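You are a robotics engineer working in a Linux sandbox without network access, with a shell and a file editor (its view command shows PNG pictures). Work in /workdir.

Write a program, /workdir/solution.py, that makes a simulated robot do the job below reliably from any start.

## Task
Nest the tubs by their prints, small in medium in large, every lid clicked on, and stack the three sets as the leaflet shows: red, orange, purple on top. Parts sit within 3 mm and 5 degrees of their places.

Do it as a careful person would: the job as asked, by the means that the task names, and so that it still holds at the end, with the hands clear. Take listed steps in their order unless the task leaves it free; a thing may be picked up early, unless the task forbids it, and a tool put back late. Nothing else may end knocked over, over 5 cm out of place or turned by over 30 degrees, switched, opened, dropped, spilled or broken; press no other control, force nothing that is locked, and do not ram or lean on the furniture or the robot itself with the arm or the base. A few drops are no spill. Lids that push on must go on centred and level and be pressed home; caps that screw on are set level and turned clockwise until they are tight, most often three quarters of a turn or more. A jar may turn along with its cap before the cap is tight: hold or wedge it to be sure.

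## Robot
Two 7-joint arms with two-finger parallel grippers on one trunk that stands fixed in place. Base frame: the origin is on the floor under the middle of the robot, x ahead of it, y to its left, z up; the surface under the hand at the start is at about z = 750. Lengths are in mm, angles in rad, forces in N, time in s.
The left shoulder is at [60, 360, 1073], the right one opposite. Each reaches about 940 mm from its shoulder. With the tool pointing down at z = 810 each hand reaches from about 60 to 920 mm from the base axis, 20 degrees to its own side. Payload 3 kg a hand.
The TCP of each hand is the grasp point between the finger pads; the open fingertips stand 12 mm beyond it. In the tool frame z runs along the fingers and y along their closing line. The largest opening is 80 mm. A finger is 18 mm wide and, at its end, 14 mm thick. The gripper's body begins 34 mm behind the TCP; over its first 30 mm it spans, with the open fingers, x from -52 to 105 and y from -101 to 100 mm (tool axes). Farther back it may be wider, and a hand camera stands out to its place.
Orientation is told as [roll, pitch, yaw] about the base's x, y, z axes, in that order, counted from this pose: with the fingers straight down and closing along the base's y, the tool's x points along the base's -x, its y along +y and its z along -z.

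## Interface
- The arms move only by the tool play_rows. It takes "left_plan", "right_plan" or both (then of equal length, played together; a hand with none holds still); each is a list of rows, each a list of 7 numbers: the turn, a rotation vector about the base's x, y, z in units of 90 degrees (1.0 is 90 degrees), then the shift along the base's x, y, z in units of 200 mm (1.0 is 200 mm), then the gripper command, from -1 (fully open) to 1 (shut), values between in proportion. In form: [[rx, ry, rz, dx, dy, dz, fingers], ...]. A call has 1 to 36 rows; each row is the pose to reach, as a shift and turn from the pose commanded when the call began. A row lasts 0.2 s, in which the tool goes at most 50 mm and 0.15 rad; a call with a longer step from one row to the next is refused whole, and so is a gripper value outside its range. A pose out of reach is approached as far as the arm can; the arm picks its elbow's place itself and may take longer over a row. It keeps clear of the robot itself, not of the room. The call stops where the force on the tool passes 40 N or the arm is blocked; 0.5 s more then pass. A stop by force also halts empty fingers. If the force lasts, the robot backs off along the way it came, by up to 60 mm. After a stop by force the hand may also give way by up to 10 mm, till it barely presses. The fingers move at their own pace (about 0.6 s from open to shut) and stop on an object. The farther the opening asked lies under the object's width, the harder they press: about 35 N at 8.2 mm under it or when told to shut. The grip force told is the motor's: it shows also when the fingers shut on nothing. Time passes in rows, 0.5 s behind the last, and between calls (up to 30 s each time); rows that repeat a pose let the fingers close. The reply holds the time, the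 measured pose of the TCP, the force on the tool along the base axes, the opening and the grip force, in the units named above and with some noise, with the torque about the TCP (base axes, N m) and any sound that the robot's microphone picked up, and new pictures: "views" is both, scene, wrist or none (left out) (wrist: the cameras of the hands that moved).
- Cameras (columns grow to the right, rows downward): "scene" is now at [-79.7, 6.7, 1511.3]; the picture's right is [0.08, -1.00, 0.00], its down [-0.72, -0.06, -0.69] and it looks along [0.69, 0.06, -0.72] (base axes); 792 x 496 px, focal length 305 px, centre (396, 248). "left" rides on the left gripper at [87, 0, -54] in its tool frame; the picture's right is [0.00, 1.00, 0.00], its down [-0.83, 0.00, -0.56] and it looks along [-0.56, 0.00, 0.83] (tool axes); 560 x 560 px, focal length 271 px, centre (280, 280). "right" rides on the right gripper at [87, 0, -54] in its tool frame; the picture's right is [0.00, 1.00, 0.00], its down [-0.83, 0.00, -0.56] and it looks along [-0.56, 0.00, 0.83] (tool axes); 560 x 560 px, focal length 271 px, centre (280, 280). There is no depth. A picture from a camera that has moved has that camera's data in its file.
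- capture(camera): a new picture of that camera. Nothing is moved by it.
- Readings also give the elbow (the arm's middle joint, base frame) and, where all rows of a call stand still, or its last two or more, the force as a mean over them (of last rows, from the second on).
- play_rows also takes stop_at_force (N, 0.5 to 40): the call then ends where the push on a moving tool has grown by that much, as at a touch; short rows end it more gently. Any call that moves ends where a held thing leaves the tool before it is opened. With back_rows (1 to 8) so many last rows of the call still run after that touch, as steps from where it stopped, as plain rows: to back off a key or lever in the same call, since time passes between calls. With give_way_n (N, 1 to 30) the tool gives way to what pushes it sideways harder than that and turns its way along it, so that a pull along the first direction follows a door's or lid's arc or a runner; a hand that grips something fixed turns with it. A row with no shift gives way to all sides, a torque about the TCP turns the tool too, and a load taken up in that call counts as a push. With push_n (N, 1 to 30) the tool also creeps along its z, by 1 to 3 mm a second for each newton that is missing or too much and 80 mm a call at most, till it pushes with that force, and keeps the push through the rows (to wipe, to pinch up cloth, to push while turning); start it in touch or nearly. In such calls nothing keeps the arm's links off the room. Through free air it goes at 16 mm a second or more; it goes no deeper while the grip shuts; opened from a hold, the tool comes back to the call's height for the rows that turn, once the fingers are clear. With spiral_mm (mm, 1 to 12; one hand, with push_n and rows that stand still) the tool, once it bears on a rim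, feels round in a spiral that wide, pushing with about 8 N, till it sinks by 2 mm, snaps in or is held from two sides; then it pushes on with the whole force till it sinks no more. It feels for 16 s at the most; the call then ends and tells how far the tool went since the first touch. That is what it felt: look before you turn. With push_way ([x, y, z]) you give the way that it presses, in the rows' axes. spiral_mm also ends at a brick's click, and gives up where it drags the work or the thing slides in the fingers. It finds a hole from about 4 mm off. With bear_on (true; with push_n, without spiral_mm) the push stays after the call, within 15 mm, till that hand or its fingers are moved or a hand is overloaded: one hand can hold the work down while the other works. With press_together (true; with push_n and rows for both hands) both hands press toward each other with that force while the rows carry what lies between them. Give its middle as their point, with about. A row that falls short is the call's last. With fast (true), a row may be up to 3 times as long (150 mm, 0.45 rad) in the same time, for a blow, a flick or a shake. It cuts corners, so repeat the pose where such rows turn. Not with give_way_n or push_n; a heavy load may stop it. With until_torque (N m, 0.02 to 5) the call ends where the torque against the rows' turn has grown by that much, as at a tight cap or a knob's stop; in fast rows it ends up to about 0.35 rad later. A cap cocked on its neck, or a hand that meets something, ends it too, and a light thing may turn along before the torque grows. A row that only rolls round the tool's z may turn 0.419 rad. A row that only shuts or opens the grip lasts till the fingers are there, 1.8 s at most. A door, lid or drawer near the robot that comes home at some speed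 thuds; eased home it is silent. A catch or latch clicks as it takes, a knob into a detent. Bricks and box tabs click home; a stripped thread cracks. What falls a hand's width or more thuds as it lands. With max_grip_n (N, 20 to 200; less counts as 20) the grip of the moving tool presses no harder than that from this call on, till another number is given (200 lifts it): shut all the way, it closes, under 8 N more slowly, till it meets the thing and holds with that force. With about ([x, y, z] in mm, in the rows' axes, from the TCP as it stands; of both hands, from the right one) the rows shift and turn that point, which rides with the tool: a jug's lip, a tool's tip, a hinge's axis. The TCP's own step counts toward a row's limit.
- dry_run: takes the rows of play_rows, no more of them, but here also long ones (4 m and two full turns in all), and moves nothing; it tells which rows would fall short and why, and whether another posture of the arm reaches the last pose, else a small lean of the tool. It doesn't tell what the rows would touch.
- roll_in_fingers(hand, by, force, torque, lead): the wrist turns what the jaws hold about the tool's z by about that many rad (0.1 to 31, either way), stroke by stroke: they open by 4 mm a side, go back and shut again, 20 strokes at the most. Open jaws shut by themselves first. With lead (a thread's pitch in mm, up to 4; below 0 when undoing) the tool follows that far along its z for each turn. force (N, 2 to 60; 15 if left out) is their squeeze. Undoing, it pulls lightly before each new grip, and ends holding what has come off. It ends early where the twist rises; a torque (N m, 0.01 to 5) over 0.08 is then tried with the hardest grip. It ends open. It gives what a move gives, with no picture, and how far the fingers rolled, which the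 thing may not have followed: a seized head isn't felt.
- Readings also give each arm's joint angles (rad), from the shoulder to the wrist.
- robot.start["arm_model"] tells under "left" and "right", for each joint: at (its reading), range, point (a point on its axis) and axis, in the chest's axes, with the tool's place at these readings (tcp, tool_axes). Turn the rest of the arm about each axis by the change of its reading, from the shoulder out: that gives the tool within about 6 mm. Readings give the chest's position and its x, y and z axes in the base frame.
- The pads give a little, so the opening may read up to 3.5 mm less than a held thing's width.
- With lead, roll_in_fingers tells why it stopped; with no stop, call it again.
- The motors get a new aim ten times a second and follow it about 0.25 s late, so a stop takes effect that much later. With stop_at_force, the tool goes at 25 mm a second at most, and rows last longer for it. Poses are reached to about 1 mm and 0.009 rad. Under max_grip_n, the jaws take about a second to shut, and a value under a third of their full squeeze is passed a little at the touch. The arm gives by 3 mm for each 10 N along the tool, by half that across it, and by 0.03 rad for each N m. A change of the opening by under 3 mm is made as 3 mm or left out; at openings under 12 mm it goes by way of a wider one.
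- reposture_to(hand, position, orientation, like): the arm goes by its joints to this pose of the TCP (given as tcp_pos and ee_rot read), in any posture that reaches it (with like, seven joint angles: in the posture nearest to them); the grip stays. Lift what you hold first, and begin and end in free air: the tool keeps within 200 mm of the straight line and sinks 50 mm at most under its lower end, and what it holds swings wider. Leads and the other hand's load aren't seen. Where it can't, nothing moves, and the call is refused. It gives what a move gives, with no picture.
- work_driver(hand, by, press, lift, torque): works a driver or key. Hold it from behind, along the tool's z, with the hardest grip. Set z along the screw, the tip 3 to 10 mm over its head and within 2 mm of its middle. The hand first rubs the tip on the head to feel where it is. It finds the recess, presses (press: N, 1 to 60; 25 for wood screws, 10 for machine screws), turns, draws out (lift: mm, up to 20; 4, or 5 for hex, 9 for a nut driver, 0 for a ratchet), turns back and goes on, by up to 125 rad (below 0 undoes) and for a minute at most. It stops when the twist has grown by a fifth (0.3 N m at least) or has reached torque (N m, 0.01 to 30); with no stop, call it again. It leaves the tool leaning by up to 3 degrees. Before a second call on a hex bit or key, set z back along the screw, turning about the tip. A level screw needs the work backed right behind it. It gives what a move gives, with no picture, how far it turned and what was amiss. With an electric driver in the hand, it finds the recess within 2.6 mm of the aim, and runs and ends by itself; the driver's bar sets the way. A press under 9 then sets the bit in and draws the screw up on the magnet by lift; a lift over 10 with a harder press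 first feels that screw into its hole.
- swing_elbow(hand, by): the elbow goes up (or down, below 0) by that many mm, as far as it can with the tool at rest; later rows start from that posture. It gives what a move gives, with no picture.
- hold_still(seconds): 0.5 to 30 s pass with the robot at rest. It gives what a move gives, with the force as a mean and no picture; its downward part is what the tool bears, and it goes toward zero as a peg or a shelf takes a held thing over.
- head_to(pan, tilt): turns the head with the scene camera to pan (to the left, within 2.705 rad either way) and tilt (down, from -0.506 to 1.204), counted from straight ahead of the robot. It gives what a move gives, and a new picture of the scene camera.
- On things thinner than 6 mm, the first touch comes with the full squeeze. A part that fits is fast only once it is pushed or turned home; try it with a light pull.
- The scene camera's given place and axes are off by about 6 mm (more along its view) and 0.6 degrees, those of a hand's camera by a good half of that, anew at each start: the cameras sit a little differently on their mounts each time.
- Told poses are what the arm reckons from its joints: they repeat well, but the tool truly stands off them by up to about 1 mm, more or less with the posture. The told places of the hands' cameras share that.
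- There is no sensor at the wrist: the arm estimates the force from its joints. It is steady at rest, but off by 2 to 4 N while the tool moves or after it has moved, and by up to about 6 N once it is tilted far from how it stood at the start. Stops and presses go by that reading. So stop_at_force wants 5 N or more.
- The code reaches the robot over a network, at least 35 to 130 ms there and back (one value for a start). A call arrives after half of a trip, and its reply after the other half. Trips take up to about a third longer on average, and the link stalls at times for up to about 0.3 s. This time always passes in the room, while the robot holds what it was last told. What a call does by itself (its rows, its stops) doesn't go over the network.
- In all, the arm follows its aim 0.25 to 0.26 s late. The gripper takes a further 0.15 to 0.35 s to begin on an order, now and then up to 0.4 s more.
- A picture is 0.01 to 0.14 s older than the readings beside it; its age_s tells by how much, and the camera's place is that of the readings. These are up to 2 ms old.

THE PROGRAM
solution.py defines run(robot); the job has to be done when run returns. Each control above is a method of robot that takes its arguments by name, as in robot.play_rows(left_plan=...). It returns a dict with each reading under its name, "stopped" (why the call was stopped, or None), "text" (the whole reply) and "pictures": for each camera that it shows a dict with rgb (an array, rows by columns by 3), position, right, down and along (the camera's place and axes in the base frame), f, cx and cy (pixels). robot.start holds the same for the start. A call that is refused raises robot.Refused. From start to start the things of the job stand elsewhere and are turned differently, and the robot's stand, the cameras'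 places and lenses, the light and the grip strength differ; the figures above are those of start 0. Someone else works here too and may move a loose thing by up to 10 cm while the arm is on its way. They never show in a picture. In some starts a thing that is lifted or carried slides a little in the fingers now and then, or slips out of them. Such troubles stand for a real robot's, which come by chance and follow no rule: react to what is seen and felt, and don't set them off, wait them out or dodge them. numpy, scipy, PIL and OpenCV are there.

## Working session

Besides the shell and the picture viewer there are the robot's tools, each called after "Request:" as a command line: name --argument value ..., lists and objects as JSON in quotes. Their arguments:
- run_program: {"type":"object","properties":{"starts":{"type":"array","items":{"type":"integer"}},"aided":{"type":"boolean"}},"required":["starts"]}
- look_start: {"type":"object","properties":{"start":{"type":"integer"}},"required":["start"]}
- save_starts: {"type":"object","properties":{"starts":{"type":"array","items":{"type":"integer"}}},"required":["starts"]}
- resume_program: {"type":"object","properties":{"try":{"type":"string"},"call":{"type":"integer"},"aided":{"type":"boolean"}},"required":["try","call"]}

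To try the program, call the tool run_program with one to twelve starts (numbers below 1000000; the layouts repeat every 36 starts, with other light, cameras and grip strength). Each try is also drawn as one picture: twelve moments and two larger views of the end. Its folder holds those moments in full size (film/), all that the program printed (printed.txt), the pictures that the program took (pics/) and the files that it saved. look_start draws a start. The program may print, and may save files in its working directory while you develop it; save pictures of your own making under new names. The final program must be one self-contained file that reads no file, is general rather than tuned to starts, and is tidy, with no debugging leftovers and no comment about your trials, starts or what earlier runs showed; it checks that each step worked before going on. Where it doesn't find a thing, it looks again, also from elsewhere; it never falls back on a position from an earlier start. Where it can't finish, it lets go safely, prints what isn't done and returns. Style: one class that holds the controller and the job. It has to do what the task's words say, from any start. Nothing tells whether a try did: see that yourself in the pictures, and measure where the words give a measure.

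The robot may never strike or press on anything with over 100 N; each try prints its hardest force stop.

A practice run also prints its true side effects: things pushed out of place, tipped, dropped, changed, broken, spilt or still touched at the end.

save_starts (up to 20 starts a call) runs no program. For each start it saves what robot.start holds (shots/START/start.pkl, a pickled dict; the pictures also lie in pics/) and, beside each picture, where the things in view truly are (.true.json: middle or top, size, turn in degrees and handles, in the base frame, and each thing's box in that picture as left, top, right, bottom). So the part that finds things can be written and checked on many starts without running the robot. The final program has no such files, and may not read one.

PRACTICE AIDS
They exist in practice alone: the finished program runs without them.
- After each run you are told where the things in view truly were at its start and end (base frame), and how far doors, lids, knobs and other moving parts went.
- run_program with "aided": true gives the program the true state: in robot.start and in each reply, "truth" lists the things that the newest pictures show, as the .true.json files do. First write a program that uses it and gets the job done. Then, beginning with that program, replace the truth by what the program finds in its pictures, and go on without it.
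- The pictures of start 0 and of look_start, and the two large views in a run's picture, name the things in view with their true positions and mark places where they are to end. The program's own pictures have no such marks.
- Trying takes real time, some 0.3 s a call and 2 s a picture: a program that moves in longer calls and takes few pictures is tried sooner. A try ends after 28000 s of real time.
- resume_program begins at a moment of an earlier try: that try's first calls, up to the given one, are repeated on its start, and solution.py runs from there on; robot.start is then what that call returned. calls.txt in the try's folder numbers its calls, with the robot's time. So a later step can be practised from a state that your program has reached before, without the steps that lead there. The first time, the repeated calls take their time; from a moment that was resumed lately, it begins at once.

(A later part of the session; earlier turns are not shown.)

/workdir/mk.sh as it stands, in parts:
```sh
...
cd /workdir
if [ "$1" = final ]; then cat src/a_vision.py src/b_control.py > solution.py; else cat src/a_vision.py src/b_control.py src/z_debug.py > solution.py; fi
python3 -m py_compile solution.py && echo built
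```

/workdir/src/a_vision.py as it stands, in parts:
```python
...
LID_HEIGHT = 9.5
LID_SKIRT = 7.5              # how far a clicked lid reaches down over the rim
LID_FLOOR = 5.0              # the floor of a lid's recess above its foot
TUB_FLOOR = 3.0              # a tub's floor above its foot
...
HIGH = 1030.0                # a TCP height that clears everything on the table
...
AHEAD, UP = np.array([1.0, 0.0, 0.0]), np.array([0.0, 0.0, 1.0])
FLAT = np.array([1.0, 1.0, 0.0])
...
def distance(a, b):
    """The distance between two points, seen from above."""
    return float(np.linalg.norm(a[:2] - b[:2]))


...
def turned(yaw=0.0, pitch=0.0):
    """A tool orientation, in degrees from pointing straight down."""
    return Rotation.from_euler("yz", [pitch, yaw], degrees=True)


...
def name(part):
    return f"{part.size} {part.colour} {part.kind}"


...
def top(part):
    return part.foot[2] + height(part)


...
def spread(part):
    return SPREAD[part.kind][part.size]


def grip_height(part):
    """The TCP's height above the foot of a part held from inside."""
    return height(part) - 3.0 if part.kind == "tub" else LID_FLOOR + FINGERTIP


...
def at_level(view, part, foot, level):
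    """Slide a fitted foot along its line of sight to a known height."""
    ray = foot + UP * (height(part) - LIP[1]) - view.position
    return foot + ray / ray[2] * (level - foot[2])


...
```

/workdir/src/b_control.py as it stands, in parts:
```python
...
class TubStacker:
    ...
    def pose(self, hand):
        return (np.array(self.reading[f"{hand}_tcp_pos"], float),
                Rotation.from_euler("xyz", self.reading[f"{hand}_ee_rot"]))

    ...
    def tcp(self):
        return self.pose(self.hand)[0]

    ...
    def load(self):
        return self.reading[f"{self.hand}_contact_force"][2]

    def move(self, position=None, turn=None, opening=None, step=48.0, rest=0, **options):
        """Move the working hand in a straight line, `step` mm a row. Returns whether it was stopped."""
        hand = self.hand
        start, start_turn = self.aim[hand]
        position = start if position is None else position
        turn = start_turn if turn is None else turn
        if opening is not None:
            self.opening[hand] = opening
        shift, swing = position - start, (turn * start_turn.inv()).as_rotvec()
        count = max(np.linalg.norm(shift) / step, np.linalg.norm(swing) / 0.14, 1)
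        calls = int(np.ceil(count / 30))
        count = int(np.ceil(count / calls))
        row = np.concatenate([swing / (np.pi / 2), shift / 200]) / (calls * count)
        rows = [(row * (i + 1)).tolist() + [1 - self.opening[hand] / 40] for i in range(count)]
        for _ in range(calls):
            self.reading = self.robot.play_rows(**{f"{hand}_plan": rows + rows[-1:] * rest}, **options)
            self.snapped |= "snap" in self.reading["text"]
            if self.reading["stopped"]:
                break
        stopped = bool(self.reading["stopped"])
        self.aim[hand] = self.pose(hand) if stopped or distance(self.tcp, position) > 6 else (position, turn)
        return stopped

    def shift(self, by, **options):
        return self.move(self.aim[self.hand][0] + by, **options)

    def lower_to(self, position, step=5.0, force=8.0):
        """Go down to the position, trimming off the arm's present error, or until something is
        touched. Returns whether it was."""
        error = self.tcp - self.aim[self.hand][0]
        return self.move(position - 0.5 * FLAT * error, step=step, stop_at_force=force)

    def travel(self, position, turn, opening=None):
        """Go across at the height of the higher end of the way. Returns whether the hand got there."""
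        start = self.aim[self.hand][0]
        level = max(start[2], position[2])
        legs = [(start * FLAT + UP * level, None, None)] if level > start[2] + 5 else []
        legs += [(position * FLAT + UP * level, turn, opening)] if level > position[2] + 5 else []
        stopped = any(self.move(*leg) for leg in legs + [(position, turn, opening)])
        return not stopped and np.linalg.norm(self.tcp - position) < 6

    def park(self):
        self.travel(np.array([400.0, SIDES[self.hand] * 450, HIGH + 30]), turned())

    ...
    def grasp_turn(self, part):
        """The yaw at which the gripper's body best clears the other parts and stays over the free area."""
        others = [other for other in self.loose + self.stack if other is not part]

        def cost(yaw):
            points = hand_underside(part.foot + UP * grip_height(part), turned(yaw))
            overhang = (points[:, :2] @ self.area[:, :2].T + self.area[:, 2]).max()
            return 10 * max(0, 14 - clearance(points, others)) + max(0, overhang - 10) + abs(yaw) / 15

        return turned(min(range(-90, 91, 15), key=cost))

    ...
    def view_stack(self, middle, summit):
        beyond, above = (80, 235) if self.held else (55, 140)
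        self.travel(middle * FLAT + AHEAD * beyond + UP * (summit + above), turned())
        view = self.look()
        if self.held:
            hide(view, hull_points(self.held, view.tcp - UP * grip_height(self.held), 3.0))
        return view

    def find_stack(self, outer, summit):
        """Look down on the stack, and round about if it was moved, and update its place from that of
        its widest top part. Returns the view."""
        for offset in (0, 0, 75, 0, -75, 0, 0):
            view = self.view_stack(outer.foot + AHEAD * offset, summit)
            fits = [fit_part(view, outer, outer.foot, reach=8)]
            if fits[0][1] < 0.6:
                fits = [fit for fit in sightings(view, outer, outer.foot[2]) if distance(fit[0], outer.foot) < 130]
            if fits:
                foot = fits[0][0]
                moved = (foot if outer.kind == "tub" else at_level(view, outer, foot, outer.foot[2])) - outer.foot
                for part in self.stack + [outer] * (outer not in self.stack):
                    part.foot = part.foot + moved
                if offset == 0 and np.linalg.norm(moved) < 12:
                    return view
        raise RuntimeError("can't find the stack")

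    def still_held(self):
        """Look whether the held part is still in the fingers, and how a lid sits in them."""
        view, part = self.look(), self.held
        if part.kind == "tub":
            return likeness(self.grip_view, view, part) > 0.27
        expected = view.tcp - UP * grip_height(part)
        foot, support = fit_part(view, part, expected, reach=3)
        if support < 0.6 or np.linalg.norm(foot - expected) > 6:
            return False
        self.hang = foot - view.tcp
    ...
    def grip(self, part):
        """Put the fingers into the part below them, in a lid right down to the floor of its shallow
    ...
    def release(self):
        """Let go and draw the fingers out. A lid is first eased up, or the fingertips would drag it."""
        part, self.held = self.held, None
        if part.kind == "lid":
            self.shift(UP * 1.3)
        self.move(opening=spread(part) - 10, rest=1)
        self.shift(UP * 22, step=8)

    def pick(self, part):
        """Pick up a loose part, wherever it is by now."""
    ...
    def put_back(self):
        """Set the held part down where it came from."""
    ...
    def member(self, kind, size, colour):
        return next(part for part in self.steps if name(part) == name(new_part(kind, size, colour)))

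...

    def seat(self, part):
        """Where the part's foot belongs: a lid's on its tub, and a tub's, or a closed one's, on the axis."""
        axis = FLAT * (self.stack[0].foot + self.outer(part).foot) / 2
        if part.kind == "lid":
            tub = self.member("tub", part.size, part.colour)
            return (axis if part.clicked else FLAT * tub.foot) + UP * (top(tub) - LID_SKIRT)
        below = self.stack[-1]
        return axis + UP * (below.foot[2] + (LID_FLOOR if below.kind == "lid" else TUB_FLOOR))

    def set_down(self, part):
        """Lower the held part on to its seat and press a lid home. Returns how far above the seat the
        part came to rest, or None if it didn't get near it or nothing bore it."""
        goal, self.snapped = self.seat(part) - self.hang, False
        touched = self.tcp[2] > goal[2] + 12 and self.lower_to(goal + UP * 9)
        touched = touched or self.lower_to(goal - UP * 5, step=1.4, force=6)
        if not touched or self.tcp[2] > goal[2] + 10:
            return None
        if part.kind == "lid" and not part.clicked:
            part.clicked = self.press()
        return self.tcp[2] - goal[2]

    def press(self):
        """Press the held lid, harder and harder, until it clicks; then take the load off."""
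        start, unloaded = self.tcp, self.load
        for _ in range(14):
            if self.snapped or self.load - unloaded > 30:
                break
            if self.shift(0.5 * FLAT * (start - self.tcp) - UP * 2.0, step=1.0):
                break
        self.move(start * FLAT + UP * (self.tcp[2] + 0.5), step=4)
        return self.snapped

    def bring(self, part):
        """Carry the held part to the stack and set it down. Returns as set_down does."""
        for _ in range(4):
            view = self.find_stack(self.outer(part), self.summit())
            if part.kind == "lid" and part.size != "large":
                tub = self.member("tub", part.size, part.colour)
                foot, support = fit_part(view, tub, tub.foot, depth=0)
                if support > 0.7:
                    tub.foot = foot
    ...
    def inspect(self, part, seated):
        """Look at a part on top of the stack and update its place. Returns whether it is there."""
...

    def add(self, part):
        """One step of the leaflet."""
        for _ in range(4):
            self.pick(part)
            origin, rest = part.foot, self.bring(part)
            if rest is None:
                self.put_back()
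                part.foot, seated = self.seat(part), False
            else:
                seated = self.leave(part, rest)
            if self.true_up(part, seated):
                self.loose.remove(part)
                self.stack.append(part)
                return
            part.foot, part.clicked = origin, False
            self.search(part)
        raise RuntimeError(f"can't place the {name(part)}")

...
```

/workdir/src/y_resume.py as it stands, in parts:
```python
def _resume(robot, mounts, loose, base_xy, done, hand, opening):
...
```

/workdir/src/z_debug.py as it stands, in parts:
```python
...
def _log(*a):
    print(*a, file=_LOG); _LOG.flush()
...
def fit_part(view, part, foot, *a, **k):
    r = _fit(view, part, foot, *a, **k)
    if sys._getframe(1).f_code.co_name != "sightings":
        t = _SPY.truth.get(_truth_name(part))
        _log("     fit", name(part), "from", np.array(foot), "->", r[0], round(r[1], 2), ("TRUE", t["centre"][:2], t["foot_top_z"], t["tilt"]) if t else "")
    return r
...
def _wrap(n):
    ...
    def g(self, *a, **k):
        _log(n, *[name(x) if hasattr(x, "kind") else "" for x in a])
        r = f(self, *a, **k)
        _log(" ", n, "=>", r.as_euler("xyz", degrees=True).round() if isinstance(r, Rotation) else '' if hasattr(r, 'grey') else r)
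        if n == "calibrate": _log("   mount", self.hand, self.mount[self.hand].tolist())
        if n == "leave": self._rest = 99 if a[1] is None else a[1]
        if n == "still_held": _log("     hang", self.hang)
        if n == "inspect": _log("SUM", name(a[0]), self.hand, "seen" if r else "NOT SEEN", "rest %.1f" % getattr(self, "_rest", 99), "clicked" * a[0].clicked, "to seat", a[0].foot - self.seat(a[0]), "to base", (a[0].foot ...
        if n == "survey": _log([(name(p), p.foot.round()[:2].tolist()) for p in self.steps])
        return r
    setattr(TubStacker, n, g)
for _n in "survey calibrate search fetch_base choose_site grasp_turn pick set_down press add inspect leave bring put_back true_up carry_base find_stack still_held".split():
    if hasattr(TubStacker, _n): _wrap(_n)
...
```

```bash
cd /workdir && python3 - <<'EOF'
import json,glob
for s in [0,1,2,5,13,19,22,30,35,1000,1001,20002,345678]:
    T={}
    for f in glob.glob(f'shots/{s}/pics/*.true.json'):
        j=json.load(open(f))
        for t in j.get('things',[]): T[t['name']]=t
    print(s,[int(T[n]['yaw']) if n in T else None for n in ['large printed tub','large lid','large orange print tub','large orange lid','large grape print tub','large purple lid','medium lid','small printed tub']])
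EOF
grep -n "as far as\|short" runs/020_start13/log.txt | cut -c1-300; grep -n -A3 "as far as" runs/020_start13/log.txt | cut -c1-150
```

```text
0 [15, -94, -90, -90, -89, -89, -94, -23]
1 [-76, -90, -90, -90, -92, -92, -90, 2]
2 [62, -84, -90, -90, -89, -89, -93, -177]
5 [-154, -90, -90, -90, -90, -90, -90, -95]
13 [-147, -90, -90, -90, -89, -89, -90, -88]
19 [94, -92, -90, -90, -90, -90, -90, -97]
22 [-50, -91, -90, -90, -90, -90, -90, -85]
30 [-171, -87, -90, -90, -91, -91, -90, 172]
35 [-54, -90, -90, -90, -87, -87, -92, -85]
1000 [-115, -92, -90, -90, -88, -88, -91, 138]
1001 [-43, -91, -90, -90, -92, -92, -90, -99]
20002 [-50, -91, -90, -90, -90, -90, -90, -85]
345678 [86, -92, -90, -90, -87, -87, -90, -89]
1154:  #555 t=698 r [750.6, -98.1, 1175.4] [0.0, -0.005, 0.002] F[2.2, 1.3, 0.3] w30.8 0.1 q[ 0.4   0.85 -0.1 ]   right hand out of reach, approached as far as the arm can: row 9 (row 9: the arm is stretched; short by 11.0 mm and 0.0 rad)
1154:  #555 t=698 r [750.6, -98.1, 1175.4] [0.0, -0.005, 0.002] F[2.2, 1.3, 0.3] w30.8 0.1 q[ 0.4   0.85 -0.1 ]   right hand out of reach, approached 
1155-  #556 t=700 r [482.7, 73.4, 1175.4] [-0.002, -0.005, 0.0] F[1.9, 1.1, -0.6] w30.8 0.1 q[0.76 0.13 0.04]  
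1156-  #557 capture pic135
1157-     fit large purple tub from [405.26  73.84 884.07] -> [404.65  73.69 884.07] 1.0 ('TRUE', [406.0, 74.0], [882.0, 954.0], 1)
```

```bash
cd /workdir && python3 - <<'EOF'
s=open('src/b_control.py').read()
s=s.replace('''        self.aim[hand] = self.pose(hand) if stopped or distance(self.tcp, position) > 6 else (position, turn)
''','''        short = stopped or "out of reach" in self.reading["text"] or np.linalg.norm(self.tcp - position) > 15
        self.aim[hand] = self.pose(hand) if short else (position, turn)
''')
s=s.replace('''        """Go across at the height of the higher end of the way. Returns whether the hand got there."""
        start = self.aim[self.hand][0]
        level = max(start[2], position[2])
''','''        """Go up, across and down to the position. Returns whether the hand got there."""
        start = self.aim[self.hand][0]
        level = max(start[2], min(position[2], HIGH + 40))
''')
s=s.replace("range(-90, 91, 15)","range(-90, 91, 18)")
open('src/b_control.py','w').write(s)
EOF
cat > src/x_exp3.py <<'EOF'

def run(robot):
    try:
        j = _resume(robot, _M020, _L020, (407, 75), 6, "left", 64.4)
        tub = j.steps[6]
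        j.pick(tub); rest = j.bring(tub)
        def rel():
            T = {t["name"]: t for t in j.reading["truth"]}
            return T["large orange print tub"]["yaw"] - T["large lid"]["yaw"]
        def again(want):
            j.shift(UP * 7, step=3)
            yaw = j.aim[j.hand][1].as_euler("xyz", degrees=True)[2] + want - rel()
            j.move(j.seat(tub) * FLAT + UP * j.aim[j.hand][0][2], turned(yaw), step=3)
            r = j.set_down(tub); _log("RESULT want", want, "rel", rel(), "rest", r)
            return yaw
        for want in (36, 33, 30, 27, 22.5, 18, 15, 9, 0):
            again(want)
        for want, force in ((9, 8), (27, 8), (13, 12), (23, 5)):
            yaw = again(want); z0 = j.tcp; un = j.load
            for _ in range(6):
                if j.load - un > force - 1.5: break
                j.shift(-UP * 1.5, step=1.0)
            for d in (8, -8, 8, 0):
                j.move(turn=turned(yaw + d)); _log("RESULT   wiggle", d, "rel", rel(), j.tcp[2] - z0[2], j.load - un)
            j.move(z0 * FLAT + UP * (j.tcp[2] + 0.5), step=4); _log("RESULT  unloaded", rel(), j.tcp[2] - z0[2])
            j.move(opening=spread(tub) - 10, rest=1); j.shift(UP * 22, step=8)
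            tub.foot = j.seat(tub)
            j.inspect(tub, False)
            j.travel(tub.foot * FLAT + UP * (top(tub) + 25), turned(), spread(tub) - 14)
            j.grip(tub)
    except Exception:
        traceback.print_exc(file=sys.stdout)
EOF
cat src/a_vision.py src/b_control.py src/z_debug.py src/y_resume.py src/x_exp3.py > solution.py && python3 -m py_compile solution.py
```

```text
(no output)
```

Request:
resume_program --try "020_start13" --call 249 --aided true

```text
start 13: the program ran to its end; ended at 463 s after 128 calls; force stops 0; side effects: ne orange large is still touched; picture: runs/022_start13/film.png
truly, at the start (base frame, mm): large printed tub middle [893.0, 80.0, 784.0], turned -147.0 degrees; medium printed tub middle [720.0, 238.0, 778.0], turned -90.0 degrees; small printed tub middle [579.0, 327.0, 772.0], turned -88.0 degrees; large orange print tub middle [766.0, 661.0, 789.0], turned -90.0 degrees; medium orange print tub middle [681.0, 519.0, 783.0], turned -90.0 degrees; small orange print tub middle [535.0, 679.0, 777.0], turned -90.0 degrees; large grape print tub middle [738.0, -243.0, 789.0], turned -89.0 degrees; medium grape print tub middle [649.0, -103.0, 783.0], turned -89.0 degrees; small grape print tub middle [507.0, -267.0, 777.0], turned -89.0 degrees; large lid middle [728.0, 379.0, 755.0], turned -90.0 degrees; medium lid middle [656.0, 34.0, 755.0], turned -90.0 degrees; small lid middle [598.0, 167.0, 755.0], turned -88.0 degrees; large orange lid middle [556.0, 533.0, 760.0], turned -90.0 degrees; medium orange lid middle [642.0, 669.0, 760.0], turned -90.0 degrees; small orange lid middle [784.0, 517.0, 760.0], turned -90.0 degrees; large purple lid middle [524.0, -120.0, 760.0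], turned -89.0 degrees
truly, at the end (base frame, mm): large printed tub middle [406.0, 77.0, 784.0], turned -143.0 degrees; medium printed tub middle [405.0, 76.0, 781.0], turned -90.0 degrees; large orange print tub middle [406.0, 77.0, 851.0], turned -146.0 degrees; medium orange print tub middle [681.0, 519.0, 783.0], turned -90.0 degrees; small orange print tub middle [535.0, 679.0, 777.0], turned -90.0 degrees; large grape print tub middle [738.0, -243.0, 789.0], turned -89.0 degrees; medium grape print tub middle [649.0, -103.0, 783.0], turned -89.0 degrees; small grape print tub middle [507.0, -267.0, 777.0], turned -89.0 degrees; large lid middle [406.0, 77.0, 816.0], turned -166.0 degrees; large orange lid middle [556.0, 533.0, 760.0], turned -90.0 degrees; medium orange lid middle [642.0, 669.0, 760.0], turned -90.0 degrees; small orange lid middle [784.0, 517.0, 760.0], turned -90.0 degrees; large purple lid middle [524.0, -120.0, 760.0], turned -89.0 degrees; medium purple lid middle [614.0, -254.0, 760.0], turned -89.0 degrees; small purple lid middle [752.0, -99.0, 760.0], turned -89.0 degrees; porridge oats box middle [582.0, -440.0, 857.0], turned -63.0 degrees
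```

```bash
cd /workdir; cat runs/022_start13/printed.txt; awk '/TRUTH/{t=$2" "$3" "$4" "$(NF-2)" "$(NF-1)" "$NF} /RESULT|SUM/{print substr($0,1,110), "  ||", t}' runs/022_start13/log.txt
```

```text
RESULT want 36 rel 36.0 rest -0.1723091680057678   || rLt(406,75,784|68 t0 y-142) oLt(406,75,850|69 t0 y-129)
RESULT want 33 rel 33.0 rest 0.027690831994277687   || rLt(406,75,784|68 t0 y-143) oLt(406,75,851|70 t0 y-132)
RESULT want 30 rel 30.0 rest -0.07230916800574505   || rLt(406,75,784|68 t0 y-143) oLt(405,75,851|72 t1 y-135)
RESULT want 27 rel 27.0 rest -0.1723091680057678   || rLt(406,75,784|68 t0 y-143) oLt(406,75,851|70 t1 y-138)
RESULT want 22.5 rel 23.0 rest -0.07230916800574505   || rLt(407,75,784|68 t0 y-143) oLt(406,75,851|70 t1 y-142)
RESULT want 18 rel 18.0 rest -0.572309168005745   || rLt(406,75,784|68 t0 y-143) oLt(406,75,851|70 t1 y-147)
RESULT want 15 rel 15.0 rest -0.572309168005745   || rLt(406,75,784|68 t0 y-143) oLt(406,75,851|70 t1 y-150)
RESULT want 9 rel 9.0 rest 0.027690831994277687   || rLt(406,75,784|68 t0 y-143) oLt(406,76,851|70 t1 y-156)
RESULT want 0 rel 0.0 rest -1.1723091680057678   || rLt(406,75,784|68 t0 y-143) oLt(407,75,850|69 t1 y-165)
RESULT want 9 rel 10.0 rest 0.12769083199418674   || rLt(406,76,784|68 t0 y-143) oLt(406,76,852|69 t1 y-156)
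RESULT   wiggle 8 rel 10.0 -1.1999999999999318 7.8999999999999995   || rLt(407,75,784|68 t0 y-137) oLt(406,75,851|70 t1 y-149)
RESULT   wiggle -8 rel 10.0 -1.099999999999909 6.2   || rLt(407,75,784|68 t0 y-152) oLt(406,75,851|69 t0 y-164)
RESULT   wiggle 8 rel 12.0 -1.2999999999999545 5.2   || rLt(407,75,784|68 t0 y-137) oLt(406,75,851|70 t1 y-148)
RESULT   wiggle 0 rel 12.0 -1.5 5.3999999999999995   || rLt(408,75,784|68 t0 y-145) oLt(407,75,851|70 t1 y-156)
RESULT  unloaded 12.0 -1.0   || rLt(406,76,784|68 t0 y-145) oLt(405,76,851|69 t0 y-156)
SUM large orange tub left seen rest 99.0  to seat [-0.23 -0.02  1.78] to base [-0.23 -0.02] base z 750.0 t 386   || rLt(406,76,784|68 t0 y-145) oLt(406,76,851|71 t1 y-156)
RESULT want 27 rel 26.0 rest 1.482681053314991   || rLt(407,76,784|68 t0 y-145) oLt(406,75,851|71 t1 y-141)
RESULT   wiggle 8 rel 27.0 -0.7000000000000455 6.0   || rLt(408,76,784|68 t0 y-137) oLt(407,75,851|72 t2 y-133)
RESULT   wiggle -8 rel 26.0 -0.7999999999999545 3.5   || rLt(408,76,784|68 t0 y-152) oLt(407,75,851|72 t2 y-149)
RESULT   wiggle 8 rel 26.0 -0.7999999999999545 3.2   || rLt(408,76,784|68 t0 y-137) oLt(407,75,851|72 t1 y-133)
RESULT   wiggle 0 rel 25.0 -0.7999999999999545 3.8   || rLt(408,76,784|68 t0 y-144) oLt(407,75,851|72 t2 y-141)
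RESULT  unloaded 25.0 -0.7000000000000455   || rLt(407,76,784|68 t0 y-144) oLt(407,76,851|72 t2 y-141)
SUM large orange tub left seen rest 99.0  to seat [-0.38 -0.32  1.7 ] to base [-0.38 -0.32] base z 750.0 t 408   || rLt(407,76,784|68 t0 y-144) oLt(407,76,851|71 t2 y-142)
RESULT want 13 rel 14.0 rest 1.804296659728493   || rLt(407,77,784|68 t0 y-144) oLt(406,76,851|71 t2 y-152)
RESULT   wiggle 8 rel 16.0 -3.699999999999932 12.4   || rLt(408,75,784|68 t0 y-139) oLt(408,76,850|69 t0 y-145)
RESULT   wiggle -8 rel 16.0 -3.699999999999932 9.9   || rLt(408,76,784|68 t0 y-154) oLt(408,76,850|68 t0 y-161)
RESULT   wiggle 8 rel 18.0 -3.8999999999999773 9.6   || rLt(409,76,784|68 t0 y-140) oLt(409,76,850|69 t0 y-145)
RESULT   wiggle 0 rel 17.0 -3.7999999999999545 10.4   || rLt(408,76,784|68 t0 y-147) oLt(408,76,850|68 t0 y-153)
RESULT  unloaded 17.0 -3.199999999999932   || rLt(407,77,784|68 t0 y-147) oLt(407,77,850|68 t0 y-153)
SUM large orange tub left seen rest 99.0  to seat [-0.02  0.03  0.97] to base [-0.02  0.03] base z 750.0 t 433   || rLt(407,77,784|68 t0 y-147) oLt(407,77,850|69 t0 y-153)
RESULT want 23 rel 23.0 rest 1.7688039298004696   || rLt(407,77,784|68 t0 y-147) oLt(407,77,851|69 t0 y-147)
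RESULT   wiggle 8 rel 23.0 -0.20000000000004547 5.7   || rLt(407,77,784|68 t0 y-139) oLt(407,76,851|70 t1 y-138)
RESULT   wiggle -8 rel 21.0 -1.0 4.5   || rLt(406,76,784|68 t0 y-152) oLt(407,76,851|71 t1 y-154)
RESULT   wiggle 8 rel 20.0 -1.0 3.8999999999999995   || rLt(407,76,784|68 t0 y-136) oLt(407,76,851|70 t1 y-138)
RESULT   wiggle 0 rel 20.0 -1.3000000000000682 4.6   || rLt(407,77,784|68 t0 y-143) oLt(407,77,850|69 t1 y-146)
RESULT  unloaded 20.0 -1.2000000000000455   || rLt(406,77,784|68 t0 y-143) oLt(406,77,851|70 t1 y-146)
SUM large orange tub left seen rest 99.0  to seat [0.38 0.16 0.98] to base [0.38 0.16] base z 750.0 t 456.2   || rLt(406,77,784|68 t0 y-143) oLt(406,77,851|69 t1 y-146)
```

```bash
cd /workdir && cp src/b_control.py src/b_control_v020.py && python3 - <<'EOF'
s=open('src/a_vision.py').read()
s=s.replace("LID_SKIRT = 7.5 ","LID_SKIRT = 7.2 ").replace("LID_FLOOR = 5.0 ","LID_FLOOR = 5.3 ")
open('src/a_vision.py','w').write(s)
s=open('src/b_control.py').read()
a=s.index("    def seat(self, part):"); b=s.index("    def add(self, part):")
new='''    def seat(self, part):
        """Where the part's foot belongs: a tub's in the middle of the part before it, a lid's on its
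        tub. An inner lid, once it is on, is what its tub is centred by."""
        tub = self.member("tub", part.size, part.colour)
        below = self.steps[self.steps.index(tub) - 1]
        if part is tub:
            return below.foot + UP * (LID_FLOOR if below.kind == "lid" else TUB_FLOOR)
        middle = below if part.clicked and part.size != "large" else tub
        return FLAT * middle.foot + UP * (top(tub) - LID_SKIRT)

    def rest(self, part):
        """How far the held part is above its seat."""
        return (self.tcp + self.hang - self.seat(part))[2]

    def set_down(self, part):
        """Lower the held part until something bears it. Returns whether that is at or near its seat."""
        goal = self.seat(part) - self.hang
        touched = self.rest(part) > 12 and self.lower_to(goal + UP * 9)
        touched = touched or self.lower_to(goal - UP * 5, step=1.4, force=6)
        return touched and self.rest(part) < 10

    def bear_down(self, spot, unloaded, force):
        """Push down on the spot, a little harder each time, up to that force or a lid's click."""
        for _ in range(14):
            if self.snapped or self.load - unloaded > force:
                return
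            if self.shift(0.5 * FLAT * (spot - self.tcp) - UP * 2.0, step=1.0):
                return

    def ease_off(self, spot):
        self.move(spot * FLAT + UP * (self.tcp[2] + 0.5), step=4)

    def press_on(self, lid):
        """Press the held lid home."""
        spot = self.tcp
        self.bear_down(spot, self.load, 30)
        self.ease_off(spot)
        lid.clicked = self.snapped or self.rest(lid) < 1.2

    def twist_in(self):
        """Work the held tub's foot down into a lid's recess, which it fits tightly."""
        spot, unloaded = self.tcp, self.load
        for yaw in (8, -8, 8, -8, 8, 0):
            self.bear_down(spot, unloaded, 11)
            self.move(turn=turned(yaw))
        self.ease_off(spot)

    def centre(self, part):
        """Lift the held part a little and set it down again until it lands in the middle of its seat."""
        for tolerance in (0.5, 0.7, 0.9, 1.2):
            self.shift(UP * 6, step=3)
            self.move((self.seat(part) - self.hang) * FLAT + UP * self.aim[self.hand][0][2], step=3)
            if not self.set_down(part):
                return False
            if distance(self.tcp + self.hang, self.seat(part)) < tolerance:
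                break
        return True

    def make_fast(self, part):
        """Finish what setting the part down began. Returns whether it then feels seated."""
        self.snapped = False
        if part.kind == "lid" and not part.clicked:
            self.press_on(part)
            if part.clicked and part.size != "large":
                self.centre(part)
        elif part.kind == "tub" and part.size == "large" and self.rest(part) < 6:
            self.twist_in()
        return self.rest(part) < 2.5 and (part.kind == "tub" or part.clicked)

    def bring(self, part):
        """Carry the held part to the stack and seat it. Returns whether that worked."""
        for _ in range(4):
            self.find_stack(self.outer(part), self.summit())
            self.travel(self.seat(part) * FLAT + UP * (self.summit() + 12 + grip_height(part)), turned())
            if not self.still_held():
                break
            if self.set_down(part) and (self.make_fast(part) or part.clicked or part.kind == "tub"):
                return True
            self.shift(UP * 15, step=4)
        return False

    def leave(self, part):
        """Let go of a part that was set down, and note where it should be."""
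        part.foot = FLAT * (self.tcp + self.hang) + UP * (self.seat(part)[2] + max(0, self.rest(part)))
        self.release()

    def inspect(self, part):
        """Look at a part on top of the stack and update its place. Returns whether it is there."""
        outer, summit = self.outer(part), max(self.summit(), top(part))
        before = outer.foot
        covers = (part.kind, part.size) == ("lid", "large")
        view = self.view_stack(part.foot, summit) if covers else self.find_stack(outer, summit)
        foot, support = fit_part(view, part, part.foot + outer.foot - before, reach=12, depth=6)
        if support < 0.6:
            return False
        level = self.seat(part)[2]
        part.foot = at_level(view, part, foot, level) if foot[2] < level + 2.5 else foot
        return True

    def true_up(self, part):
        """Check a part just set on the stack, and grip and set it again until it sits right.
        Returns False if it isn't on the stack at all."""
        for tolerance in (0.9, 1.1, 1.4, 1.7, 2.0):
            if not self.inspect(part):
                return False
            seat = self.seat(part)
            tolerance = max(tolerance, 3.0 if part.size == "large" else 1.6 if part.kind == "tub" else 0.0)
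            if (part.kind == "tub" or part.clicked) and np.linalg.norm(part.foot - seat) < tolerance:
                return True
            self.travel(part.foot * FLAT + UP * (max(self.summit(), top(part)) + 25), turned(), spread(part) - 14)
            if self.grip(part):
                if self.centre(part):
                    self.make_fast(part)
                self.leave(part)
        raise RuntimeError(f"can't seat the {name(part)}")

'''
s=s[:a]+new+s[b:]
s=s.replace('''            origin, rest = part.foot, self.bring(part)
            if rest is None:
                self.put_back()
                part.foot, seated = self.seat(part), False
            else:
                seated = self.leave(part, rest)
            if self.true_up(part, seated):
''','''            origin = part.foot
            if self.bring(part):
                self.leave(part)
            else:
                self.put_back()
                part.foot = self.seat(part)
            if self.true_up(part):
''')
s=s.replace('''                if offset == 0 and np.linalg.norm(moved) < 12:
                    return view
        raise RuntimeError("can't find the stack")
''','''                if offset == 0 and np.linalg.norm(moved) < 12:
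                    self.measure_open_tubs(view)
                    return view
        raise RuntimeError("can't find the stack")

    def measure_open_tubs(self, view):
        """Update the places of the inner tubs that have no lid yet."""
        for tub in self.stack:
            if tub.kind == "tub" and tub.size != "large" and not self.member("lid", tub.size, tub.colour).clicked:
                foot, support = fit_part(view, tub, tub.foot, depth=0)
                if support > 0.7:
                    tub.foot = foot
''')
s=s.replace('''            self.shift(UP * 1.3)
        self.move(opening=spread(part) - 10, rest=1)
''','''            self.shift(UP * 1.6)
        self.move(opening=spread(part) - (5 if part.kind == "lid" else 10), rest=1)
''')
open('src/b_control.py','w').write(s)
s=open('src/z_debug.py').read()
s=s.replace('''        if n == "leave": self._rest = 99 if a[1] is None else a[1]
''','''        if n in ("set_down", "make_fast"):
            self._rest = self.rest(a[0]); _log("     landed", self.tcp + self.hang - self.seat(a[0]))
''')
s=s.replace("set_down press add","set_down press_on twist_in centre make_fast add")
open('src/z_debug.py','w').write(s)
EOF
cat > src/x_exp4.py <<'EOF'

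def run(robot):
    try:
        j = _resume(robot, _M020, _L020, (407, 75), 6, "left", 64.4)
        for part in j.steps[6:]:
            j.add(part)
        j.park()
    except Exception:
        traceback.print_exc(file=sys.stdout)
EOF
cat src/a_vision.py src/b_control.py src/z_debug.py src/y_resume.py src/x_exp4.py > solution.py && python3 -m py_compile solution.py
```

```text
(no output)
```

Request:
resume_program --try "020_start13" --call 249 --aided true

```text
start 13: the program ran to its end; ended at 863 s after 458 calls; force stops 0; side effects: none; picture: runs/023_start13/film.png
truly, at the start (base frame, mm): large printed tub middle [893.0, 80.0, 784.0], turned -147.0 degrees; medium printed tub middle [720.0, 238.0, 778.0], turned -90.0 degrees; small printed tub middle [579.0, 327.0, 772.0], turned -88.0 degrees; large orange print tub middle [766.0, 661.0, 789.0], turned -90.0 degrees; medium orange print tub middle [681.0, 519.0, 783.0], turned -90.0 degrees; small orange print tub middle [535.0, 679.0, 777.0], turned -90.0 degrees; large grape print tub middle [738.0, -243.0, 789.0], turned -89.0 degrees; medium grape print tub middle [649.0, -103.0, 783.0], turned -89.0 degrees; small grape print tub middle [507.0, -267.0, 777.0], turned -89.0 degrees; large lid middle [728.0, 379.0, 755.0], turned -90.0 degrees; medium lid middle [656.0, 34.0, 755.0], turned -90.0 degrees; small lid middle [598.0, 167.0, 755.0], turned -88.0 degrees; large orange lid middle [556.0, 533.0, 760.0], turned -90.0 degrees; medium orange lid middle [642.0, 669.0, 760.0], turned -90.0 degrees; small orange lid middle [784.0, 517.0, 760.0], turned -90.0 degrees; large purple lid middle [524.0, -120.0, 760.0], turned -89.0 degrees
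truly, at the end (base frame, mm): large printed tub middle [406.0, 72.0, 784.0], turned -141.0 degrees; medium printed tub middle [406.0, 71.0, 781.0], turned -89.0 degrees; large orange print tub middle [406.0, 72.0, 850.0], turned -144.0 degrees; medium orange print tub middle [406.0, 73.0, 847.0], turned -91.0 degrees; large grape print tub middle [406.0, 72.0, 917.0], turned -36.0 degrees; medium grape print tub middle [405.0, 73.0, 914.0], turned -83.0 degrees; small grape print tub middle [405.0, 77.0, 911.0], turned 2.0 degrees; large lid middle [406.0, 72.0, 816.0], turned -164.0 degrees; large orange lid middle [406.0, 72.0, 882.0], turned -91.0 degrees; large purple lid middle [406.0, 72.0, 948.0], turned -89.0 degrees; medium purple lid middle [405.0, 73.0, 939.0], turned 6.0 degrees; small purple lid middle [405.0, 77.0, 930.0], turned -88.0 degrees; porridge oats box middle [582.0, -440.0, 857.0], turned -63.0 degrees; orange tub tray middle [660.0, 595.0, 756.0], turned -90.0 degrees; kitchen scale tare button middle [334.0, 767.0, 769.0], slid to -0.0 (shut 0.0, open 2.0)
truly, parts that move: kitchen scale tare button slides from 0 (shut) to 2 (open) mm: -0 at the start, -0 to -0 on the way, -0 at the end
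```

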